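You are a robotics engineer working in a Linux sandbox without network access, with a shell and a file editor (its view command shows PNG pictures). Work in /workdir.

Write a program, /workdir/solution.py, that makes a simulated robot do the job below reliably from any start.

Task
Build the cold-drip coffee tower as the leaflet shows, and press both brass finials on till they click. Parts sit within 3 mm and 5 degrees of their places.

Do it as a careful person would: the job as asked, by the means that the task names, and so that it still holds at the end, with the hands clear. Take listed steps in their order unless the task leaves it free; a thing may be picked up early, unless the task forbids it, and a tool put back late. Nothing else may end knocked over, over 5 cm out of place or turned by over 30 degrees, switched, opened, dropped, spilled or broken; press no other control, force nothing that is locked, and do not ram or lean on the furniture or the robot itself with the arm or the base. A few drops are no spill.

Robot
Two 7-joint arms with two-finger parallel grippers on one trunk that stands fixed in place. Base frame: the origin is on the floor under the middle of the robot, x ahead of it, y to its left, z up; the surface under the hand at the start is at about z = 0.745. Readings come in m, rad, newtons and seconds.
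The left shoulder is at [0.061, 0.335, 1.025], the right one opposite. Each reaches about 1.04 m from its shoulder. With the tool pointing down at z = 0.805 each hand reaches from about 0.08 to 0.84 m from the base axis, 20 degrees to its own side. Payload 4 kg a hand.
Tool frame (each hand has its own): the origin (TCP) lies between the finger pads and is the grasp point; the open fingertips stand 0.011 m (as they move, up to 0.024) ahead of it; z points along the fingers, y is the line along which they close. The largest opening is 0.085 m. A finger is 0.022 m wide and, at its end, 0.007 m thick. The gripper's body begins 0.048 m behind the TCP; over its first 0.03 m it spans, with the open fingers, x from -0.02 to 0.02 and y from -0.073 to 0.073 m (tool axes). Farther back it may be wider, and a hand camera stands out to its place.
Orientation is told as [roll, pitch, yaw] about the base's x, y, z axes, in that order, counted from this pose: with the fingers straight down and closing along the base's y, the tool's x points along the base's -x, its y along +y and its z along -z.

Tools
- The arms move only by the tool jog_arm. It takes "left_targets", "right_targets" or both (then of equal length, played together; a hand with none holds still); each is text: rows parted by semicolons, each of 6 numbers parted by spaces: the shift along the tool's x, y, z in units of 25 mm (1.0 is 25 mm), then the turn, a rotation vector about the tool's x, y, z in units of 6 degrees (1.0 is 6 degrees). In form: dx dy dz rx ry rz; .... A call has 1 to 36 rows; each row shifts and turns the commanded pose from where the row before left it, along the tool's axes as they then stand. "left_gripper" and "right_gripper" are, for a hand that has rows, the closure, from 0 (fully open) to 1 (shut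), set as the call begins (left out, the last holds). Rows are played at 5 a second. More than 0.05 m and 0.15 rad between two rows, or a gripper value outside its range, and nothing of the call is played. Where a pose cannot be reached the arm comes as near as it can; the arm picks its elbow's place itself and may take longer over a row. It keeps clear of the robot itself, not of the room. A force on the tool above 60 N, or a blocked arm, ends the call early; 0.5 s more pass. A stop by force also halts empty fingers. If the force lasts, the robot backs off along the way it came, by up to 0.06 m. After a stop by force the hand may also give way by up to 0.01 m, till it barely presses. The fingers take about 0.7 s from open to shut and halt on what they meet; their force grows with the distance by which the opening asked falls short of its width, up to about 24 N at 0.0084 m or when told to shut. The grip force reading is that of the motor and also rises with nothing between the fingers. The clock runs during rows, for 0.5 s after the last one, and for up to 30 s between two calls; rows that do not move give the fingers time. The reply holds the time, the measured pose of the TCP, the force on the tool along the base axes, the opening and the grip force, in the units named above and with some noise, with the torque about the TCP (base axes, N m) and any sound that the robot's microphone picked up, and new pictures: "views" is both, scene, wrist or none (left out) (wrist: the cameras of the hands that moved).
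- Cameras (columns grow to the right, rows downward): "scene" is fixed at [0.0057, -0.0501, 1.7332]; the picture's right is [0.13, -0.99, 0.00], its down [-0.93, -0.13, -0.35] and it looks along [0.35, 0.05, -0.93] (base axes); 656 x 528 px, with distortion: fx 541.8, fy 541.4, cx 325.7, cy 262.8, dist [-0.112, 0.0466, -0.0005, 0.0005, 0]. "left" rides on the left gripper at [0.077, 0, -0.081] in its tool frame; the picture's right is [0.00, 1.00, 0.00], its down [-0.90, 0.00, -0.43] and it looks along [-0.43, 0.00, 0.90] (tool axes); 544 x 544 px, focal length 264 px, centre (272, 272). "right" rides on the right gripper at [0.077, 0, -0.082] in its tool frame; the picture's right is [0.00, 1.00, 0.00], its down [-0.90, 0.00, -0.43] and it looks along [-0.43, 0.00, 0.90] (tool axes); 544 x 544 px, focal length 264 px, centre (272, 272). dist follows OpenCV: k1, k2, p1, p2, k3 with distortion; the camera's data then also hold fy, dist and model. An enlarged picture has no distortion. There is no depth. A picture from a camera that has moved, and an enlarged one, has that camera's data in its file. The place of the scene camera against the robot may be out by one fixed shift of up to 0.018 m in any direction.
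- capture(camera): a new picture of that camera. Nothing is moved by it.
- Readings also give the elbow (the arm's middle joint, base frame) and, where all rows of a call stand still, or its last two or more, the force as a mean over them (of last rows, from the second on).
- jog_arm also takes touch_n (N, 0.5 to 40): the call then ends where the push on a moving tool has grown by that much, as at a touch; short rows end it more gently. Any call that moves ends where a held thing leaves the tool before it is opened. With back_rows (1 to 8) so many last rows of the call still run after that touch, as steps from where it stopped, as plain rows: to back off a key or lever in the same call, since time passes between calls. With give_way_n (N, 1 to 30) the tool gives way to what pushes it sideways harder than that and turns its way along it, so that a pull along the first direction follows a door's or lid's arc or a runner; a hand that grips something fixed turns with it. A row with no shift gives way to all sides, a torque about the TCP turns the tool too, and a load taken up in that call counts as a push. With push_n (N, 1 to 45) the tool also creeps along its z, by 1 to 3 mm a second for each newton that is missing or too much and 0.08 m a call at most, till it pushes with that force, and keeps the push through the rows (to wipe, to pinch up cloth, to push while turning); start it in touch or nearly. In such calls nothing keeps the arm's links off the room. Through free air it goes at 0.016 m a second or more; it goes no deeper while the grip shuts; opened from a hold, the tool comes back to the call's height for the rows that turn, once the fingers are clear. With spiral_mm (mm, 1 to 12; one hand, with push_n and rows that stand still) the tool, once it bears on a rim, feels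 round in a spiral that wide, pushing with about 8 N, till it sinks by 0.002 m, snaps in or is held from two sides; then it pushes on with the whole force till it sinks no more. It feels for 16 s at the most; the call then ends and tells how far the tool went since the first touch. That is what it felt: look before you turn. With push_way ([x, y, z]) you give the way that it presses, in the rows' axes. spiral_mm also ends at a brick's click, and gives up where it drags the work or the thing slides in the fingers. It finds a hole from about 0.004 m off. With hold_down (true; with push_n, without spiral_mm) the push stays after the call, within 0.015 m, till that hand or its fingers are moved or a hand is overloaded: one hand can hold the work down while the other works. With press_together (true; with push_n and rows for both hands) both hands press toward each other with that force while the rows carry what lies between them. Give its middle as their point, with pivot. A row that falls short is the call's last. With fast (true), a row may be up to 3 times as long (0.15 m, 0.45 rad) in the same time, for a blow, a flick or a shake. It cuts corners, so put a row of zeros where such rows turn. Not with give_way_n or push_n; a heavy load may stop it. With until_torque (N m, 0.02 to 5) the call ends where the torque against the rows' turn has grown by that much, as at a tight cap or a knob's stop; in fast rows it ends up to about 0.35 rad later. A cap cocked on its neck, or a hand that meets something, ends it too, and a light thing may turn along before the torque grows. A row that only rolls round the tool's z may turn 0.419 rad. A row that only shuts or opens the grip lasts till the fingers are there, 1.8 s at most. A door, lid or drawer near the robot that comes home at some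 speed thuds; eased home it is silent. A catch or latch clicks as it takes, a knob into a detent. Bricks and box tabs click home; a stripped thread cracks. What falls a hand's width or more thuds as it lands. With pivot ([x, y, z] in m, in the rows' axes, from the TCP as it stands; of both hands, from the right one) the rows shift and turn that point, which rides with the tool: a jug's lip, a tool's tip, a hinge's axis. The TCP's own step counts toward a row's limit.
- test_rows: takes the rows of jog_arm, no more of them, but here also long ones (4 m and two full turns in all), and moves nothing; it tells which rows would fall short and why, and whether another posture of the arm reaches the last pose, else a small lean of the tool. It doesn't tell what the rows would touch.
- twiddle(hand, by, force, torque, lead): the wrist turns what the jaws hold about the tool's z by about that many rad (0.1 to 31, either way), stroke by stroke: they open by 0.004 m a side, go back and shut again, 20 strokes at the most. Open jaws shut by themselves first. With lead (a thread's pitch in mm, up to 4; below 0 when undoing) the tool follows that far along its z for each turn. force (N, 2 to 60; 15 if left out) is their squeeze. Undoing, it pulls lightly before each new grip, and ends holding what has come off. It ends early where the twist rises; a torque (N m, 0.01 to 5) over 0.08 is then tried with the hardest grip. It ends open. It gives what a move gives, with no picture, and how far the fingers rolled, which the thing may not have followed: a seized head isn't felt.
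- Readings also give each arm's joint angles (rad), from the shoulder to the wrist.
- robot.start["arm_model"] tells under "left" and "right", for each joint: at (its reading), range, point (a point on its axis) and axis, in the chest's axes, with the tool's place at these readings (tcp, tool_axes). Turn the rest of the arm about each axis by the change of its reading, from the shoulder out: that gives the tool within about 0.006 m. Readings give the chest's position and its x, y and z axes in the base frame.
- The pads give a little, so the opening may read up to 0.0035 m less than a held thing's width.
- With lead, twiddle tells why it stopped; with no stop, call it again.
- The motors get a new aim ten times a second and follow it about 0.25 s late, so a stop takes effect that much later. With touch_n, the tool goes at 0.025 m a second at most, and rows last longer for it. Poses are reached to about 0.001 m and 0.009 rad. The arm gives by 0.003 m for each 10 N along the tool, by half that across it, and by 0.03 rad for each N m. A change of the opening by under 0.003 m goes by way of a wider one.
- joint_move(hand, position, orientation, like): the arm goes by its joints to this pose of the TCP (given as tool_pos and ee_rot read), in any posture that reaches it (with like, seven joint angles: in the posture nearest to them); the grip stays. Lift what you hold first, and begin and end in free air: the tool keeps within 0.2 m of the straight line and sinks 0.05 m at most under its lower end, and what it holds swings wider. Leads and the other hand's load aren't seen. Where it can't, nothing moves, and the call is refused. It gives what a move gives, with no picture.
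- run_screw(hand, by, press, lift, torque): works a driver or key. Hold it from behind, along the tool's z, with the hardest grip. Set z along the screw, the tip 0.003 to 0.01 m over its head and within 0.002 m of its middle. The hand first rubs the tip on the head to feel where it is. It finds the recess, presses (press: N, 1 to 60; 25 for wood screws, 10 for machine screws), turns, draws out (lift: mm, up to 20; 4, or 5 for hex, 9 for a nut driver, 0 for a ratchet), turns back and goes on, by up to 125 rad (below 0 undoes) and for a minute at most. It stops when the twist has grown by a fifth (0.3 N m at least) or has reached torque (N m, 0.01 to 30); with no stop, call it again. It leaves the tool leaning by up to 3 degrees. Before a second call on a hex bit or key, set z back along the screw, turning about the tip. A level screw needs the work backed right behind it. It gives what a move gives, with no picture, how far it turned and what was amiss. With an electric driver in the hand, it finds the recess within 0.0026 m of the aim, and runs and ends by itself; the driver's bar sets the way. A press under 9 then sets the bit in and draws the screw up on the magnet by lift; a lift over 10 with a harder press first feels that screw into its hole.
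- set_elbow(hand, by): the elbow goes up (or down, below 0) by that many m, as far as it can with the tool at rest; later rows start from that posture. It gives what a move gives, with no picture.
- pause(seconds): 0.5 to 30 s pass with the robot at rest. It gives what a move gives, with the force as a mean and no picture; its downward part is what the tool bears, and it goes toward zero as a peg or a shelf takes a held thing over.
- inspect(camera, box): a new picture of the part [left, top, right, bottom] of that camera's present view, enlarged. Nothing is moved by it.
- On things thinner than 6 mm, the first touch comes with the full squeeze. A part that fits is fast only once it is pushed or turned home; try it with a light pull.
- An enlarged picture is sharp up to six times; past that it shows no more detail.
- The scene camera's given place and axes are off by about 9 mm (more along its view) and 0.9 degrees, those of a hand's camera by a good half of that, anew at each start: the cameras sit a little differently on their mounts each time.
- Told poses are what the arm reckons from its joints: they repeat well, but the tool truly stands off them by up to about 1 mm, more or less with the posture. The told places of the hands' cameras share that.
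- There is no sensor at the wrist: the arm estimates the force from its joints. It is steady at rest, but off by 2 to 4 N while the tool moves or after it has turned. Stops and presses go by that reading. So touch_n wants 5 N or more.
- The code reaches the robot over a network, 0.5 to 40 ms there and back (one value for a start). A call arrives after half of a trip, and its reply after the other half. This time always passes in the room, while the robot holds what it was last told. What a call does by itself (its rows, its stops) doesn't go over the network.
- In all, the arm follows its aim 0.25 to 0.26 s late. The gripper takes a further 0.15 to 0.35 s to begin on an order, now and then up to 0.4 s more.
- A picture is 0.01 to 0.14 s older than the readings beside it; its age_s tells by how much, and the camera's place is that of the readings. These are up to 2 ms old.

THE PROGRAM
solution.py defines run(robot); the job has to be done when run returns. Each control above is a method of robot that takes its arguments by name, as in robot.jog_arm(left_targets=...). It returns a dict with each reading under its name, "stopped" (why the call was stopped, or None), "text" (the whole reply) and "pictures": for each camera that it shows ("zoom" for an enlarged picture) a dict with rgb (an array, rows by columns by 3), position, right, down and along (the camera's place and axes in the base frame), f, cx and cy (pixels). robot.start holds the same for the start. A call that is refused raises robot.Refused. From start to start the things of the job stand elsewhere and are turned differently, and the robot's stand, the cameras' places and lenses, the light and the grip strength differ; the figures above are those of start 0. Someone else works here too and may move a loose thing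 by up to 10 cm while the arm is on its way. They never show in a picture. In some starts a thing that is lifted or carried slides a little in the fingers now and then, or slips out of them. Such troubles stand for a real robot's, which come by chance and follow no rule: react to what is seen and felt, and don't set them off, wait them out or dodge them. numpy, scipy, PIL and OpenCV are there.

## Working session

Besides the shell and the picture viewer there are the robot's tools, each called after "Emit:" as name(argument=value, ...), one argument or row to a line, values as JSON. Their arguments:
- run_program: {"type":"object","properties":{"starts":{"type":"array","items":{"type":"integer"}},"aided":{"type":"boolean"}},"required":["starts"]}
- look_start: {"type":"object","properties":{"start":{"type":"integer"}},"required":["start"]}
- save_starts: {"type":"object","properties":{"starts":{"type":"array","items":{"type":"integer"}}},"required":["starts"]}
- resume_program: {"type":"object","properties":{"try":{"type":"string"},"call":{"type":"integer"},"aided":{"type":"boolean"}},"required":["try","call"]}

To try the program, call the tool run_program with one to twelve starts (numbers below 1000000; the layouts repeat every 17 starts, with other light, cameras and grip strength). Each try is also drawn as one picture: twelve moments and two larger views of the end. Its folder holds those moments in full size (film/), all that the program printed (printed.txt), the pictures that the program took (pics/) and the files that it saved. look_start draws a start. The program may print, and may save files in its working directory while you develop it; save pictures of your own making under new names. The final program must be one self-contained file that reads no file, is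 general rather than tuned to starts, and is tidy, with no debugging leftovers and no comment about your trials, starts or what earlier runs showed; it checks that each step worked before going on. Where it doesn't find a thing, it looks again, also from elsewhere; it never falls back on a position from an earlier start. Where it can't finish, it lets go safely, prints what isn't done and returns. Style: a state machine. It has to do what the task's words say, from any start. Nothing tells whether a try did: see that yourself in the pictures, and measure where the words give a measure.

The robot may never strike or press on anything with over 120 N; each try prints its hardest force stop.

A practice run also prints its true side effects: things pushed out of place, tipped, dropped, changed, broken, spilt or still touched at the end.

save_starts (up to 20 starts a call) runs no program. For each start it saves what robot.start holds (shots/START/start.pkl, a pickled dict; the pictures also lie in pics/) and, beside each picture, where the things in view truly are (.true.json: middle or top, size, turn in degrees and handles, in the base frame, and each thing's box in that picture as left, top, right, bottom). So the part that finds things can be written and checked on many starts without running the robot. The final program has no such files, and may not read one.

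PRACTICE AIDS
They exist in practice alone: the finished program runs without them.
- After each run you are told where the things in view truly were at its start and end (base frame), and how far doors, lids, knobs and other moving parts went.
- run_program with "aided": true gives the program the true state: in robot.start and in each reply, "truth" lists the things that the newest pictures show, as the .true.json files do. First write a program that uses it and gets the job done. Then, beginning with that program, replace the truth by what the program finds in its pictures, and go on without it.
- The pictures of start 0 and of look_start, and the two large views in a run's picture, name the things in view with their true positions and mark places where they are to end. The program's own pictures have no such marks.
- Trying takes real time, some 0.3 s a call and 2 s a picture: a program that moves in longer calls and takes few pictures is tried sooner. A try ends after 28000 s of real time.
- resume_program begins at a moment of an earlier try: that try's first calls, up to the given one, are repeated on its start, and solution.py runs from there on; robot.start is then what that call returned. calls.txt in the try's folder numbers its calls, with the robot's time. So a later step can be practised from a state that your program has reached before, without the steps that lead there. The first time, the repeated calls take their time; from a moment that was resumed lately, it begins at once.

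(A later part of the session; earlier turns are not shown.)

```bash
cd /workdir && ls && cmp solution.py solution_031.py && echo same && diff -r src src_031; cat /tmp/c.py; wc -l src/*.py
```

```text
build.sh
exp
log.txt
mont.py
pics
runs
shots
solution.py
solution_025.py
solution_031.py
src
src_022
src_023
src_024
src_025
src_031
src_pre_tidy
start0
truthlib.py
same
diff -r src/h_grasps.py src_031/h_grasps.py
30,41d29
< def end_grasps(kind):
<     """Families of grasps on a finial's two ends, by which one that lies against an edge is moved to free ground."""
<     if kind is not FINIAL:
<         return []
<     families, tip = [], fingertip(kind.height)
<     for lean, above in itertools.product((-30, -15, 0, 15, 30), (True, False)):
<         axes = turn((-np.pi / 2, 0, 0)) @ tool_axes(0, lean * DEG, above)
<         families.append([Grasp(frame(kind.middle + (depth - tip) * axes[:, 2], axes), (lean, above, 'ends'),
<                                5 + abs(lean) / 30 + 100 * (0.007 - depth)) for depth in (0.007, 0.004)])
<     return families
< 
< 
66c54
<     return sorted(filter(None, families + end_grasps(kind)), key=lambda family: family[0].cost)
---
>     return sorted(filter(None, families), key=lambda family: family[0].cost)
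diff -r src/i_hand.py src_031/i_hand.py
76c76
<         return -0.005 < self.arm.opening - WAISTS[kind].width / 1000 < 0.004
---
>         return -0.005 < self.arm.opening - WAISTS[kind].width / 1000 < 0.003
132c132
<             ways = itertools.product(heights, np.arange(-0.015, 0.016, 0.005), np.arange(-104, 105, 8) * DEG)
---
>             ways = itertools.product(heights, np.arange(-0.015, 0.016, 0.005), np.arange(-80, 81, 8) * DEG)
import sys
sys.argv,args=sys.argv[:1],sys.argv[1:]
exec(open('/workdir/exp/sim.py').read().replace("if __name__=='__main__':","if False:"))
def case(layout,local,yaw):
    j=staged(layout,10); W=j.world
    f=[t for t in W.parts(False) if t.kind is FINIAL][0]
    mid=place(W.board.pose,(*local,0)); mid[2]=ground(W,mid[None]+UP*0.02)[0]+0.011
    f.pose=posed(FINIAL,mid,turn(UP*yaw*DEG)@turn((0,np.pi/2,0)))
    ov=overlap(f,W.solids([f]))
    if ov>0.001: print('overlaps',layout,local); return
    EV.clear(); t0=time.time(); state=j.plan; j.verbose=True; print('case',layout,mid.round(3),yaw)
    while state and STEPS[10] not in j.done:
        j.now=getattr(state,'func',state).__name__
        try: state=state()
        except Setback as e: print('   SETBACK',e); break
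    print('   ->',STEPS[10] in j.done,'%.0fs'%(time.time()-t0),EV,flush=True)
cases=[(0,(0.163,-0.297),96),(0,(0.163,-0.297),-84),(0,(0.1615,-0.25),90),(0,(0.1615,-0.30),-90),(6,(0.0,-0.3615),0),(6,(0.1,-0.3615),180),(2,(-0.1615,-0.2),90),(2,(-0.06,0.3615),0),(4,(0.1615,0.2),90),(12,(0.06,-0.1315),0),(12,(-0.0215,0.0),90),(5,(0.1615,0.0),90)]
for c in cases[int(args[0])::2]: case(*c)
   168 src/a_geometry.py
   163 src/b_parts.py
   181 src/c_arm.py
   236 src/d_views.py
   248 src/e_detect.py
   220 src/f_world.py
   315 src/g_search.py
   225 src/h_grasps.py
   157 src/i_hand.py
   467 src/j_job.py
  2380 total
```

```bash
cd /workdir && cat src/h_grasps.py
```

```text
# ---------------------------------------------------------------- grasps

@dataclass
class Waist:
    """Where a kind is gripped (mm): its width there, the stretch that is so wide, and the best height and lean."""
    width: float
    low: float
    high: float
    best: float
    lean: float


WAISTS = {CARAFE: Waist(60, 20, 66, 48, 55), SHELF: Waist(56, 0, 10, 5, 15),
          DARK_PILLAR: Waist(24, 30, 125, 85, 55), PALE_PILLAR: Waist(24, 25, 100, 65, 55),
          BREWER: Waist(52, 34, 74, 52, 45), SPREADER: Waist(14, 9, 22, 16, 30), FINIAL: Waist(22, 0, 20, 11, 30),
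          TANK: Waist(60, 36, 119, 70, 60), LID: Waist(60, 7, 19, 13, 30), VALVE: Waist(18, 96, 112, 104, 45)}
GAPE, STANDOFF, HOVER, FINGER_MARGIN = 0.012, 0.06, 0.025, 0.0012


@dataclass(eq=False)
class Grasp:
    """The tool's pose in the part's frame; grasps of one attitude (lean, camera above) differ by a shift alone."""
    tool: np.ndarray
    attitude: tuple = ()
    cost: float = 0.0


def end_grasps(kind):
    """Families of grasps on a finial's two ends, by which one that lies against an edge is moved to free ground."""
    if kind is not FINIAL:
        return []
    families, tip = [], fingertip(kind.height)
    for lean, above in itertools.product((-30, -15, 0, 15, 30), (True, False)):
        axes = turn((-np.pi / 2, 0, 0)) @ tool_axes(0, lean * DEG, above)
        families.append([Grasp(frame(kind.middle + (depth - tip) * axes[:, 2], axes), (lean, above, 'ends'),
                               5 + abs(lean) / 30 + 100 * (0.007 - depth)) for depth in (0.007, 0.004)])
    return families


@functools.cache
def grasps_of(kind):
    """Lists of the kind's grasps, one for each attitude; lists and grasps run from the best on."""
    waist = WAISTS[kind]
    width, span = waist.width / 1000, waist.high - waist.low
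    tip, body = fingertip(width), hand_spheres(width, 0.003)
    body = body[body[:, 3] > 0]
    line = np.arange(waist.low + 0.25, waist.high, 0.5)
    if span < 25:
        heights, shallowness = np.arange(waist.low - 4, waist.high + 5, 2), 40
    else:
        heights, shallowness = np.linspace(waist.low + 12, waist.high - 12, 5), 120
    families = []
    for lean, above in itertools.product(np.arange(0, 181, 7.5).tolist(), (True, False)):
        axes, family = tool_axes(np.pi / 2, lean * DEG, above), []
        for depth, height in itertools.product((0.002, 0.006, 0.011, 0.017), heights):
            tool = frame(UP * height / 1000 + (depth - tip) * axes[:, 2], axes)
            across, _, ahead = place(inverse(tool), np.outer(line / 1000, UP)).T
            touched = line[(np.abs(across) < 0.0095) & (ahead < tip - 0.0015) & (ahead > tip - 0.035)]
            if len(touched) >= 10 and clearance(kind.solids, carried(tool[None], body), body[:, 3])[0] > 0:
                cost = (abs(lean - waist.lean) / 30 + (0 if above else 1.5) + abs(touched.mean() - waist.best) / 25 +
                        4 * max(0, 1 - len(touched) / 2 / min(span, 22)) + shallowness * (0.017 - depth))
                family.append(Grasp(tool, (lean, above), cost))
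        families.append(sorted(family, key=lambda grasp: grasp.cost))
    return sorted(filter(None, families + end_grasps(kind)), key=lambda family: family[0].cost)


def gape(kind):
    return WAISTS[kind].width / 1000 + GAPE


def standoff(tool):
    return shifted(tool, -STANDOFF * tool[:3, 2])


@dataclass(eq=False)
class Berth:
    """A pose of a part, and how far it has to rise from there to come free."""
    pose: np.ndarray
    depth: float


class Site:
    """A berth at which one hand takes or leaves a part: finds how the hand can stand there for a grasp."""

    def __init__(self, pilot, thing, berth):
        self.pilot, self.thing, self.berth = pilot, thing, berth
        pose, self.lift = berth.pose, berth.depth + HOVER
        turns = np.arange(0, 360, 15 if thing.kind.round else 180) * DEG
        if abs(pose[2, 2]) < 0.8 and thing.kind.round:
            turns = np.arctan2(pose[2, 1], pose[2, 0]) + np.array([-100, -90, -80, 80, 90, 100]) * DEG
        self.turned = np.array([pose @ frame(axes=turn(UP * angle)) for angle in turns])
        middle = place(pose, UP * thing.kind.height / 2)
        self.all = pilot.world.solids([thing]) + TRUNK + pilot.other.solids(HOME_JOINTS)
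        self.solids = [solid for solid in self.all if solid.distance(middle) < 0.4]
        self.own = [solid.moved(pose) for solid in thing.kind.solids]
        self.opened = hand_spheres(gape(thing.kind), BODY_MARGIN)
        self.shut = hand_spheres(gape(thing.kind) - GAPE, BODY_MARGIN)
        self.eases, self.stands = {}, {}

    def ease(self, grasp):
        """The turns of the part about its axis at which the arm has slack with this attitude, and their costs."""
        if grasp.attitude not in self.eases:
            tools = self.turned @ grasp.tool
            sound = (np.abs(tools[:, 2, 1]) < 0.4) & (tools[:, 2, 2] < 0.3)
            stations = [[shifted(tool, UP * self.lift), tool, standoff(tool)] for tool in tools[sound]]
            slack = self.pilot.slack_from_home(stations, self.all)
            across = -self.pilot.arm.side * (tools[sound, 1, 3] - 0.12 * tools[sound, 1, 2])
            costs = 3 * (1 - slack) ** 2 + 3 * np.abs(tools[sound, 2, 1]) + 15 * np.maximum(across - 0.08, 0)
            self.eases[grasp.attitude] = self.turned[sound][slack > 0.03], costs[slack > 0.03]
        return self.eases[grasp.attitude]

    def finger_room(self, family):
        """For each grasp of a family: the most room that the fingertips have at any turn."""
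        tools = (self.ease(family[0])[0] @ np.array([grasp.tool for grasp in family])[:, None]).reshape(-1, 4, 4)
        tips = self.shut[self.shut[:, 2] == self.shut[:, 2].max()]
        return clearance(self.solids, carried(tools, tips), tips[:, 3], 0.015).reshape(len(family), -1).max(1)

    def options(self, grasp):
        """Costs and tool poses of the clear ways to stand with this grasp, the best first."""
        if grasp not in self.stands:
            self.stands[grasp] = self.find_options(grasp)
        return self.stands[grasp]

    def find_options(self, grasp):
        turned, costs = self.ease(grasp)
        tools, room = turned @ grasp.tool, np.full(len(costs), 0.015)
        checks = [(self.shut, self.solids, 0, 0)]
        checks += [(self.opened, self.solids + self.own, back, 0) for back in (0, 0.015, 0.035, STANDOFF)]
        checks += [(self.shut, self.solids, 0, up) for up in np.arange(0.02, self.lift + 0.01, 0.02)]
        for spheres, solids, back, up in checks:
            poses = tools.copy()
            poses[:, :3, 3] += UP * up - back * poses[:, :3, 2]
            room = np.minimum(room, clearance(solids, carried(poses, spheres), spheres[:, 3], 0.015))
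            clear = room > FINGER_MARGIN
            tools, room, costs = tools[clear], room[clear], costs[clear]
            if not clear.any():
                return []
        body = self.opened[self.opened[:, 3] > 0]
        body_room = np.maximum(clearance(self.solids, carried(tools, body), body[:, 3], 0.04), 0.004)
        costs = costs + 0.003 / room + 0.02 / body_room
        return [(costs[i], tools[i]) for i in np.argsort(costs)]


@dataclass
class Transfer:
    """How one hand takes a part and where it leaves it, with the tool's poses at both berths."""
    cost: float
    hand: Pilot
    thing: Thing
    grasp: Grasp
    source: Berth
    goal: Berth
    take: np.ndarray
    leave: np.ndarray

    def take_at(self, pose):
        """The tool's pose for this grasp if the part stands at the pose instead."""
        return pose @ inverse(self.source.pose) @ self.take


def best_transfer(source, goal, limit=np.inf, barred=()):
    """The cheapest grasp that suits both sites and costs less than the limit, or None."""
    best = None
    for family in grasps_of(source.thing.kind):
        least = family[0].cost + 1.4
        for site in (source, goal):
            least += site.ease(family[0])[1].min(initial=np.inf) if least < limit else 0
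        if least >= limit or (source.pilot, source.thing, family[0].attitude) in barred:
            continue
        rooms = np.array([source.finger_room(family), goal.finger_room(family)])
        merit = np.array([grasp.cost for grasp in family]) + (0.003 / np.maximum(rooms, 1e-6)).sum(0)
        hopeful = (family[i] for i in np.argsort(merit)
                   if rooms[:, i].min() > FINGER_MARGIN and least - family[0].cost + family[i].cost < limit)
        for grasp in itertools.islice((grasp for grasp in hopeful if goal.options(grasp) and source.options(grasp)), 4):
            (taking, take), (leaving, leave) = source.options(grasp)[0], goal.options(grasp)[0]
            if grasp.cost + taking + leaving < limit:
                limit = grasp.cost + taking + leaving
                best = Transfer(limit, source.pilot, source.thing, grasp, source.berth, goal.berth, take, leave)
    return best


def cheapest_transfer(pairs, limit=np.inf, barred=()):
    best = None
    for source, goal in pairs:
        best = best_transfer(source, goal, best.cost if best else limit, barred) or best
    return best


def free_spots(world, thing, side, count):
    """Level places on one side of the table with much room round them, where the thing can be put down."""
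    points = place(world.board.pose, grid((-0.1, 0.22), sorted((side * 0.2, side * 0.54)), 0.02))
    points[:, 2] = ground(world, points + UP * 0.04)
    rim = ring((0, 0), thing.kind.extent + 0.015, 0, 0.02)[0]
    points = points[np.all([ground(world, points + offset + UP * 0.04) == points[:, 2] for offset in rim], 0)]
    others = [solid for solid in world.solids([thing]) if solid.distance(world.board.pose[:3, 3]) > 0.001]
    room = clearance(others, points[:, None] + UP * np.array([[0.03], [0.1]]), np.zeros(2), 0.2)
    worth, spots = room - 0.2 * np.linalg.norm(points[:, :2] - (0.45, side * 0.42), axis=1), []
    for index in np.argsort(-worth):
        apart = all(np.linalg.norm(points[index] - spot) > 0.1 for spot in spots)
        if len(spots) < count and apart and room[index] > thing.kind.extent + 0.015:
            spots.append(points[index])
    return spots


def detour(hands, thing, source, goal, barred):
    """A transfer that puts the thing down in such a way that it can be taken to its goal from there, or None."""
    world, kind = hands[0].world, thing.kind
    sources = [Site(hand, thing, source) for hand in hands]
    for hand in sorted(hands, key=lambda hand: np.linalg.norm(hand.arm.home[:3, 3] - thing.middle())):
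        final, best, limit = Site(hand, thing, goal), None, np.inf
        for spot, tilt in itertools.product(free_spots(world, thing, hand.arm.side, 2), STEADY_RESTS[kind]):
            turns, height = rest_turns(kind, tilt)
            for axes in turns[::max(1, len(turns) // 8)]:
                berth = Berth(posed(kind, spot + UP * height, axes), 0.005)
                site = Site(hand, thing, berth)
                onward = best_transfer(site, final, limit - 2)
                pairs = ((start, site if start.pilot is hand else Site(start.pilot, thing, berth)) for start in sources)
                first = onward and cheapest_transfer(pairs, limit - onward.cost, barred)
                if first:
                    best, limit = first, first.cost + onward.cost
        if best:
            return best
    return None
```

```bash
cd /workdir && cat src/a_geometry.py src/b_parts.py src/c_arm.py
```

```text
"""Builds the cold-drip coffee tower of the leaflet with two arms and their hand cameras.

Parts are found by fitting models of their shapes to the pictures. The work is a state machine (class Job):

    wake -> orient -> survey -> plan
    plan -> overlook -> approach -> take -> carry -> seat -> (press) -> release -> check -> plan
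    plan -> review -> finish                                    when all steps of the leaflet are done
    carry, seat -> put_back -> carry                            when a part cannot be brought to its place
    any state -> recover -> review -> survey -> plan            after a setback

Poses are 4 x 4 matrices in the base frame; lengths are metres, angles radians.
"""
import copy
import functools
import itertools
from dataclasses import dataclass

import cv2
import numpy as np
from scipy.spatial.transform import Rotation


# ---------------------------------------------------------------- geometry

UP = np.array([0.0, 0.0, 1.0])
TOOL_DOWN = np.diag([-1.0, 1.0, -1.0])
DEG = np.pi / 180


class Setback(Exception):
    """A step did not work out; the state machine decides what comes next."""


def unit(v):
    v = np.asarray(v, float)
    return v / np.maximum(np.linalg.norm(v, axis=-1, keepdims=True), 1e-12)


def turn(vector):
    return cv2.Rodrigues(np.asarray(vector, float))[0]


def turn_of(axes):
    return Rotation.from_matrix(axes).as_rotvec()


def frame(origin=(0, 0, 0), axes=None):
    pose = np.eye(4)
    pose[:3, 3] = origin
    if axes is not None:
        pose[:3, :3] = axes
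    return pose


def inverse(pose):
    return frame(-pose[:3, :3].T @ pose[:3, 3], pose[:3, :3].T)


def place(pose, points):
    return np.asarray(points, float) @ pose[:3, :3].T + pose[:3, 3]


def shifted(pose, by):
    return frame(pose[:3, 3] + by, pose[:3, :3])


def axes_along(axis):
    """Axes whose z is the given direction and whose y is level."""
    z = unit(axis)
    y = np.cross(UP, z)
    y = unit(y) if np.linalg.norm(y) > 1e-6 else np.array([0.0, 1.0, 0.0])
    return np.column_stack([np.cross(y, z), y, z])


def tool_axes(heading, lean, camera_above=True):
    """Tool axes with a level closing line; the fingers lean from the vertical toward the heading."""
    z = np.array([np.sin(lean) * np.cos(heading), np.sin(lean) * np.sin(heading), -np.cos(lean)])
    y = np.array([-np.sin(heading), np.cos(heading), 0.0]) * (-1 if camera_above else 1)
    return np.column_stack([np.cross(y, z), y, z])


def angle_between(a, b):
    return float(np.arccos(np.clip(unit(a) @ unit(b), -1, 1)))


def swung(axes, axis):
    """The axes, turned by the least that lays their z along the given direction."""
    about = np.cross(axes[:, 2], axis)
    about = unit(about) if np.linalg.norm(about) > 1e-9 else axes[:, 1]
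    return turn(about * angle_between(axes[:, 2], axis)) @ axes


def gap(a, b):
    """Distance and angle between two poses."""
    return (float(np.linalg.norm(a[:3, 3] - b[:3, 3])),
            float(np.linalg.norm(turn_of(a[:3, :3].T @ b[:3, :3]))))


def between(a, b, shares):
    """Poses at these shares of the straight way from a to b."""
    shares = np.asarray(shares, float)[:, None]
    poses = np.tile(np.eye(4), (len(shares), 1, 1))
    poses[:, :3, :3] = a[:3, :3] @ Rotation.from_rotvec(shares * turn_of(a[:3, :3].T @ b[:3, :3])).as_matrix()
    poses[:, :3, 3] = a[:3, 3] + shares * (b[:3, 3] - a[:3, 3])
    return poses


def subdivide(start, waypoints, step, swing):
    """The way through the waypoints in pieces no longer than step and swing."""
    pieces = []
    for goal in waypoints:
        distance, angle = gap(start, goal)
        count = max(1, int(np.ceil(max(distance / step, angle / swing))))
        pieces.append(between(start, goal, np.arange(1, count + 1) / count))
        start = goal
    return np.concatenate(pieces)


@dataclass
class Solid:
    """A box (three half sizes) or a cylinder along z (radius, half length) about its pose."""
    pose: np.ndarray
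    half: tuple

    def moved(self, pose):
        return Solid(pose @ self.pose, self.half)

    def distance(self, points):
        local = np.abs((points - self.pose[:3, 3]) @ self.pose[:3, :3])
        if len(self.half) == 2:
            local = np.stack([np.hypot(local[..., 0], local[..., 1]), local[..., 2]], -1)
        local -= self.half
        return np.linalg.norm(np.maximum(local, 0), axis=-1) + np.minimum(local.max(-1), 0)


def box(x, y, z):
    """The box that spans these three ranges."""
    spans = np.array([x, y, z], float)
    return Solid(frame(spans.mean(1)), tuple(np.abs(np.diff(spans)[:, 0]) / 2))


def drum(radius, low, high, x=0.0, y=0.0):
    return Solid(frame((x, y, (low + high) / 2)), (radius, (high - low) / 2))


def rod_between(a, b, radius):
    return Solid(frame((a + b) / 2, axes_along(b - a)), (radius, np.linalg.norm(b - a) / 2 + radius))


def cube(centre, half):
    return centre + half * np.array(list(itertools.product((-1, 1), repeat=3)))


def clearance(solids, centres, radii, enough=0.05):
    """The least gap, up to enough, between the solids and each row of spheres in centres (rows, spheres, 3)."""
    middle = centres.mean(1)
    extent = (np.linalg.norm(centres - middle[:, None], axis=-1) + radii).max(1)
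    least = np.full(len(centres), float(enough))
    for solid in solids:
        near = np.flatnonzero(solid.distance(middle) - extent < least)
        if len(near):
            least[near] = np.minimum(least[near], (solid.distance(centres[near]) - radii).min(1))
    return least


def carried(poses, spheres):
    """Centres of the spheres (rows of x, y, z, radius) as they ride on each of the poses."""
    return np.einsum('nij,pj->npi', poses[:, :3, :3], spheres[:, :3]) + poses[:, None, :3, 3]


# ---------------------------------------------------------------- parts

@dataclass
class Lathe:
    """A turned body; its profile runs as (radius, height) in mm from the underside round to the top."""
    profile: list
    colour: str
    at: tuple = (0.0, 0.0)

    def __post_init__(self):
        self.profile = np.array(self.profile, float) / 1000

    def drums(self, pick):
        """Stacked cylinders round (pick = max) or within (pick = min) the body."""
        return [drum(pick(r0, r1), z0, z1, *self.at)
                for (r0, z0), (r1, z1) in zip(self.profile, self.profile[1:]) if z1 > z0]


@dataclass
class Slab:
    """A box, by its three ranges in mm."""
    spans: list
    colour: str

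    def __post_init__(self):
        self.spans = np.array(self.spans, float) / 1000


class Kind:
    """The shape of a part: its origin lies in the middle of its underside, z points up."""

    def __init__(self, name, bodies, holes=()):
        self.name, self.holes = name, holes
        self.lathes = [b for b in bodies if isinstance(b, Lathe)]
        self.slabs = [b for b in bodies if isinstance(b, Slab)]
        boxes = [box(*slab.spans) for slab in self.slabs]
        self.solids = boxes + [d for lathe in self.lathes for d in lathe.drums(max)]
        self.opaque = boxes + [d for lathe in self.lathes if lathe.colour != 'glass' and lathe.profile[0, 0] == 0
                               for d in lathe.drums(min)]
        self.round = not self.slabs
        self.skin = self.surface_points()
        self.height = self.skin[:, 2].max()
        self.radius = np.hypot(*self.skin[:, :2].T).max()
        self.middle = UP * self.height / 2
        self.extent = np.linalg.norm(self.skin - self.middle, axis=1).max()

    def surface_points(self):
        points = []
        for slab in self.slabs:
            points += itertools.product(*[np.linspace(a, b, 2 + int((b - a) / 0.016)) for a, b in slab.spans])
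        for lathe in self.lathes:
            for (r0, z0), (r1, z1) in zip(lathe.profile, lathe.profile[1:]):
                for share in np.linspace(0, 1, 2 + int((z1 - z0) / 0.02)) if z1 > z0 else ():
                    r, z = r0 + share * (r1 - r0), z0 + share * (z1 - z0)
                    points += [(lathe.at[0] + r * np.cos(a), lathe.at[1] + r * np.sin(a), z)
                               for a in np.linspace(0, 2 * np.pi, 16 if r > 0.015 else 8, endpoint=False)]
        return np.unique(np.round(points, 5), axis=0)


def pin(low, high, at=(0.0, 0.0)):
    return Lathe([(0, low), (4.8, low), (4.8, high - 1.3), (3.5, high), (0, high)], 'brass', at)


def pillar(name, length, colour):
    return Kind(name, [Lathe([(0, 0), (11.9, 0), (11.9, length), (0, length)], colour), pin(length, length + 26)])


def tube(inner, outer, low, high, colour, at=(0.0, 0.0)):
    return Lathe([(inner, low), (outer, low), (outer, high), (inner, high), (inner, low)], colour, at)


PIN_SPAN = 0.075
FOOT = Kind('slate foot', [Slab([(-60, 60), (-105, 105), (0, 20)], 'black'), tube(31.2, 35.3, 20, 25, 'brass'),
                           pin(20, 36, (0, PIN_SPAN)), pin(20, 36, (0, -PIN_SPAN))])
BOARD = Kind('parts board', [
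    Slab([(-150, 150), (-350, 350), (0, 12)], 'beige'),
    Slab([(-112, -88), (-315, -265), (105, 110)], 'beige'),
    Slab([(-112, -88), (-315, -309), (12, 105)], 'beige'), Slab([(-112, -88), (-271, -265), (12, 105)], 'beige'),
    tube(15.4, 21, 12, 39, 'beige', (0.0, 0.29)), tube(15.4, 21, 12, 39, 'beige', (0.10, -0.30)),
    *[Slab([(-118, -82), (y - 4, y + 4), (12, 24)], 'beige') for y in (-170, -80, 80, 170)],
    *[Lathe([(0, 12), (4, 12), (4, 25), (0, 25)], 'beige', at)
      for at in [(0.02, -0.16), (0.02, -0.22), (0.105, -0.16), (0.105, -0.22), (0.105, 0.16), (0.105, 0.22)]]])
LEAFLET = Kind('leaflet', [
    Slab([(-148.5, 160), (-210, 210), (0, 2)], 'grey'), Slab([(-133, -66), (-196, -85), (0, 3)], 'black'),
    Lathe([(0, 2), (15, 2), (15, 4), (0, 4)], 'teal', (-0.099, -0.14))])
LEAFLET_SLOPE = 63 * DEG
CARAFE = Kind('carafe', [
    Lathe([(0, 0), (28.8, 0), (30.3, 2), (30.3, 68.8), (28.1, 76), (20.7, 86.1), (24.55, 101)], 'glass'),
    tube(30.6, 30.7, 39.5, 59.2, 'teal')])
DARK_PILLAR = pillar('long dark pillar', 125, 'walnut')
PALE_PILLAR = pillar('short pale pillar', 100, 'maple')
SHELF = Kind('tower shelf', [Slab([(-28, 28), (-97, 97), (0, 10)], 'walnut')],
             holes=[(0, y, z, radius) for z in (0, 0.010)
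                    for y, radius in ((0, 0.0154), (PIN_SPAN, 0.0057), (-PIN_SPAN, 0.0057))])
BREWER = Kind('short brew cylinder', [
    Lathe([(0, 0), (2.5, 0), (3.8, 1.5), (3.8, 12)], 'glass'),
    Lathe([(0, 12), (13, 12), (14.5, 13.5), (14.5, 24), (26, 24), (26, 32), (0, 32)], 'black'),
    tube(23, 26.1, 32, 74, 'glass')])
SPREADER = Kind('drip spreader', [
    Lathe([(0, 0), (22, 0), (22, 6), (26, 6), (26, 9), (7, 9), (7, 22), (4.2, 26), (0, 26)], 'grey')])
FINIAL = Kind('brass finial', [Lathe([(0, 0), (11, 0), (11, 20), (6, 25), (0, 25)], 'brass')],
              holes=[(0, 0, 0, 0.0067), (0, 0, 0, 0.0052)])
TANK = Kind('tall water tank', [
    Lathe([(0, 0), (2.5, 0), (3.8, 1.5), (3.8, 12)], 'brass'),
    Lathe([(0, 12), (13, 12), (14.5, 13.5), (14.5, 24), (30, 24), (30, 32), (0, 32)], 'black'),
    tube(27.1, 30.1, 32, 119, 'glass')])
LID = Kind('tank lid', [Lathe([(0, 0), (26, 0), (26, 7), (30, 7), (30, 19), (0, 19)], 'teal')],
           holes=[(0, 0, 0, 0.004), (0, 0, 0.019, 0.0055)])
VALVE = Kind('drip valve rod', [
    Lathe([(0, 0), (1, 0), (2.7, 2), (2.7, 97)], 'brass'),
    Lathe([(0, 97), (8.8, 97), (8.8, 111.8), (7, 114), (0, 114)], 'black')])

# The kinds that stand in the tower with next to no play, and the play of the others.
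FIRM = (BOARD, FOOT, DARK_PILLAR, PALE_PILLAR, FINIAL)
PLAY = 0.0012
# The tilts, in degrees, at which each part can rest on a level surface.
RESTS = {CARAFE: (0, 90, 180), DARK_PILLAR: (0, 90), PALE_PILLAR: (0, 90), SHELF: (0,), BREWER: (0, 47, 90, 180),
         SPREADER: (0, 141, 180), FINIAL: (0, 90, 180), TANK: (0, 90, 180), LID: (0, 90, 180), VALVE: (86.5,)}
STEADY_RESTS = {CARAFE: (0, 90), DARK_PILLAR: (0, 90), PALE_PILLAR: (0, 90), SHELF: (0,), BREWER: (90, 180),
                SPREADER: (0,), FINIAL: (0, 90), TANK: (90, 180), LID: (0, 90), VALVE: (86.5,)}
# Where the board's pegs, supports and stand hold parts, in the board's frame.
STOCK = [(DARK_PILLAR, (0.105, 0.16, 0.012)), (DARK_PILLAR, (0.105, 0.22, 0.012)),
         (PALE_PILLAR, (0.105, -0.16, 0.012)), (PALE_PILLAR, (0.105, -0.22, 0.012)),
         (SHELF, (-0.1, 0.125, 0.024)), (SHELF, (-0.1, -0.125, 0.024)), (VALVE, (-0.1, -0.29, 0.014))]


@dataclass(eq=False)
class Step:
    """A step of the leaflet: the part, its place across and over the foot, and how deep it goes in there (mm)."""
    kind: Kind
    across: float
    height: float
    depth: float


STEPS = [Step(CARAFE, 0, 20, 5),
         Step(DARK_PILLAR, 75, 20, 16), Step(DARK_PILLAR, -75, 20, 16), Step(SHELF, 0, 145, 26),
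         Step(BREWER, 0, 131, 24), Step(SPREADER, 0, 198, 6),
         Step(PALE_PILLAR, 75, 155, 16), Step(PALE_PILLAR, -75, 155, 16), Step(SHELF, 0, 255, 26),
         Step(FINIAL, 75, 265, 16), Step(FINIAL, -75, 265, 16),
         Step(TANK, 0, 241, 24), Step(LID, 0, 353, 7), Step(VALVE, 0, 276, 96)]


@dataclass(eq=False)
class Thing:
    """A part and where it is believed to be."""
    kind: Kind
    pose: np.ndarray
    built: bool = False

    def solids(self):
        return [solid.moved(self.pose) for solid in self.kind.solids]

    def opaque(self):
        return [solid.moved(self.pose) for solid in self.kind.opaque]

    def middle(self):
        return place(self.pose, self.kind.middle)

    def distance(self, other):
        return np.linalg.norm(self.middle() - other.middle())


# ---------------------------------------------------------------- arms

WIDEST = 0.085
HOME_JOINTS = np.array([0.0, -0.15, 0.0, 1.75, 0.0, 1.10, 0.0])
ROW_SHIFT, ROW_TURN, MOST_ROWS = 0.025, 6 * DEG, 36


def fingertip(opening):
    """How far the fingertips stand ahead of the TCP; the fingers swing on a parallelogram."""
    return np.sqrt(0.057 ** 2 - (opening / 2 - 0.005) ** 2) - 0.0325


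def hand_spheres(opening, margin=0.0):
    """The hand's outline in the tool frame; all but the fingers' ends are grown by the margin."""
    half, tip = opening / 2, fingertip(opening)
    ends, body = [], []
    for side in (-1, 1):
        for x, y, back in itertools.product((-0.011, 0, 0.011), (0, 0.012), np.linspace(0, 0.036, 6)):
            ends.append((x, side * (half + y), tip - back, 0.0))
        knuckle = np.array([side * (half + 0.018), tip - 0.05])
        crank = np.array([side * (0.055 + 0.11 * opening), -0.075 - 0.24 * opening])
        inner_link = np.linspace((side * (half + 0.009), tip - 0.046), (side * 0.013, -0.088), 4)
        body += [(0, y, z, 0.014) for y, z in np.linspace(knuckle, crank, 4)]
        body += [(x, y, z, 0.008) for y, z in inner_link for x in (-0.012, 0.012)]
        body += [(0, side * 0.022, z, 0.023) for z in (-0.072, -0.094)]
        body.append((0.06, side * 0.028, -0.165, 0.025))
    body += [(0, 0, -0.07, 0.022), (0.082, 0, -0.107, 0.025), (0.055, 0, -0.125, 0.013), (0.06, 0, -0.165, 0.025),
             (-0.044, 0, -0.098, 0.022), (-0.044, 0, -0.118, 0.022)]
    body += [(0.028 * np.cos(a), 0.028 * np.sin(a), -0.117, 0.013) for a in np.arange(8) * np.pi / 4]
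    body += [(0, 0, z, 0.043) for z in np.linspace(-0.14, -0.27, 6)]
    return np.vstack([ends, np.array(body) + [0, 0, 0, margin]])


def hand_boxes(opening):
    """Boxes in the tool frame that cover what the hand's own camera sees of the hand."""
    half, tip = opening / 2, fingertip(opening)
    boxes = [box((-0.02, 0.02), (-0.044, 0.044), (-0.085, -0.048))]
    for side in (-1, 1):
        boxes += [box((-0.011, 0.011), (side * half, side * (half + 0.014)), (tip - 0.04, tip)),
                  box((-0.02, 0.02), (side * min(half, 0.013), side * (half + 0.035)), (-0.085, tip - 0.05)),
                  box((-0.02, 0.02), (side * half, side * (half + 0.028)), (tip - 0.06, tip - 0.037))]
    return boxes


def finger_pads(opening):
    """What the hand's camera sees clearly of each pad: its pale flank and the far edge of its inner face."""
    half, tip = 500 * opening, 1000 * fingertip(opening)
    faces = [((11.69, 11.7), (1.6, 6.75), (-38.6, -4.5)), ((-10.3, -10.29), (0.14, 0.15), (-38.6, -6.6))]
    return Kind('finger pads', [Slab([x, np.sort(side * (half + np.array(y))), tip + np.array(z)], 'grey')
                                for x, y, z in faces for side in (-1, 1)])


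class Chain:
    """The kinematics of one arm, for many postures at once."""
    LINK_RADII = np.array([0.06, 0.06, 0.06, 0.078, 0.055, 0.052, 0.052, 0.068])
    END_MARGINS = np.array([0.3, 0.15, 0.3, 0.05, 0.3, 0.05, 0.15])

    def __init__(self, model, chest):
        self.rest = np.array(model['at'])
        self.low, self.high = np.array(model['range']).T
        self.points = place(chest, model['point'])
        self.axes = unit(model['axis']) @ chest[:3, :3].T
        self.tool = chest @ frame(model['tcp'], turn(turn_of(np.array(model['tool_axes']).T)))
        self.cross = np.array([np.cross(np.eye(3), axis) for axis in self.axes])

    def forward(self, joints):
        """Tool poses, and a point on and the direction of each joint's axis."""
        count = len(joints)
        moved = np.tile(np.eye(4), (count, 1, 1))
        points, axes = np.empty((count, 7, 3)), np.empty((count, 7, 3))
        for i, angle in enumerate((joints - self.rest).T[:, :, None, None]):
            points[:, i] = moved[:, :3, :3] @ self.points[i] + moved[:, :3, 3]
            axes[:, i] = moved[:, :3, :3] @ self.axes[i]
            spin = np.eye(3) + np.sin(angle) * self.cross[i] + (1 - np.cos(angle)) * (self.cross[i] @ self.cross[i])
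            moved[:, :3, :3] = moved[:, :3, :3] @ spin
            moved[:, :3, 3] = points[:, i] - moved[:, :3, :3] @ self.points[i]
        return moved @ self.tool, points, axes

    def follow(self, joints, ways):
        """Postures along the ways (steps, rows, 4, 4) with the least joint motion, as the arm picks them.

        Also gives each posture's reserve: how far it stays from the joints' ends, from singular postures
        and from full stretch.
        """
        postures, reserves = [], []
        for goal in ways:
            for _ in range(3):
                tool, points, axes = self.forward(joints)
                error = np.hstack([goal[:, :3, 3] - tool[:, :3, 3],
                                   np.cross(tool[:, :3, :3], goal[:, :3, :3], axis=1).sum(2) / 2])
                rates = np.concatenate([np.cross(axes, tool[:, None, :3, 3] - points), axes], 2)
                step = rates @ np.linalg.solve(rates.transpose(0, 2, 1) @ rates + 1e-5 * np.eye(6), error[..., None])
                joints = joints + np.clip(step[..., 0], -0.3, 0.3)
            to_ends = np.minimum(joints - self.low, self.high - joints) - self.END_MARGINS
            sines, cosines = np.sin(joints.T), np.cos(joints.T)
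            to_locks = np.hypot([sines[5], sines[1], sines[1]], [cosines[4], cosines[2], sines[5]]) - 0.2
            reserve = np.min([to_ends.min(1), to_locks.min(0), joints[:, 3] - 0.3], 0)
            postures.append(joints)
            reserves.append(np.where(np.linalg.norm(error, axis=1) < 0.004, reserve, -1.0))
        return np.array(postures), np.array(reserves)

    def links(self, joints):
        """Centres of the spheres that cover upper arm, elbow, forearm and wrist."""
        points = self.forward(joints)[1]
        shoulder, elbow, wrist = points[:, 1], points[:, 3], points[:, 5]
        return np.stack([shoulder + s * (elbow - shoulder) for s in (0.4, 0.6, 0.8, 1)] +
                        [elbow + s * (wrist - elbow) for s in (0.25, 0.5, 0.75, 1)], 1)


class Arm:
    """One arm with its gripper: keeps the commanded pose and turns ways into rows."""

    def __init__(self, robot, name):
        self.robot, self.name = robot, name
        start = robot.start
        self.chain = Chain(start['arm_model'][name], frame(start['chest position'], np.array(start['chest axes']).T))
        self.home = self.chain.forward(HOME_JOINTS[None])[0][0]
        self.shoulder = self.chain.points[1]
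        self.side, self.clicks = np.sign(self.shoulder[1]), 0
        self.read(start)
        self.aim = self.pose

    def read(self, reply):
        def reading(key):
            return np.array(reply[f'{self.name}_{key}'], float)
        self.pose = frame(reading('tool_pos'), Rotation.from_euler('xyz', reading('ee_rot')).as_matrix() @ TOOL_DOWN)
        self.joints, self.opening = reading('joint angles'), float(reading('opening'))
        self.stopped, self.text = reply['stopped'], reply['text']
        self.clicks += any('heard' in line and ('snap' in line or 'click' in line) for line in self.text.split('\n'))

    def rows(self, poses):
        rows, last = [], self.aim
        for pose in poses:
            step = inverse(last) @ pose
            rows.append(' '.join(f'{v:.5f}' for v in (*step[:3, 3] / ROW_SHIFT, *turn_of(step[:3, :3]) / ROW_TURN)))
            last = pose
        return {f'{self.name}_targets': '; '.join(rows)}

    def play(self, poses, **options):
        """Plays the poses as rows; False if the robot ended a call early."""
        for first in range(0, len(poses), MOST_ROWS):
            part = poses[first:first + MOST_ROWS]
            self.read(self.robot.jog_arm(**self.rows(part), **options))
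            distance, angle = gap(part[-1], self.pose)
            self.aim = self.pose if self.stopped or distance > 0.0015 or angle > 0.012 else part[-1]
            if self.stopped:
                return False
        return True

    def move(self, waypoints, step=0.035, swing=0.12, rest=2, **options):
        poses = list(subdivide(self.aim, waypoints, step, swing))
        return self.play(poses + poses[-1:] * rest, **options)

    def grip(self, opening, rest=4):
        closure = float(np.clip(1 - opening / WIDEST, 0, 1))
        return self.play([self.aim] * rest, **{f'{self.name}_gripper': closure})

    def reaches(self, waypoints):
        """Whether the robot itself finds the way playable."""
        try:
            reply = self.robot.test_rows(**self.rows(subdivide(self.aim, waypoints, 1.0, 1.0)))
        except self.robot.Refused:
            return False
        return 'fall short' not in reply['text']

    def swing(self, joints):
        """Goes by the joints to this posture."""
        pose = self.chain.forward(joints[None])[0][0]
        orientation = Rotation.from_matrix(pose[:3, :3] @ TOOL_DOWN).as_euler('xyz')
        self.read(self.robot.joint_move(hand=self.name, position=pose[:3, 3].tolist(),
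                                        orientation=orientation.tolist(), like=joints.tolist()))
        self.aim = pose if gap(pose, self.pose)[0] < 0.0015 else self.pose

    def solids(self, joints=None):
        """This arm as an obstacle for the other one, as it stands or in the given posture."""
        (tool,), (points,), _ = self.chain.forward((self.joints if joints is None else joints)[None])
        camera, tip = place(tool, [(0.05, 0, -0.13), (0, 0, -0.05)])
        return [rod_between(points[1], points[3], 0.045), rod_between(points[3], points[5], 0.07),
                rod_between(points[5], tip, 0.075), rod_between(camera, tip, 0.06)]
```

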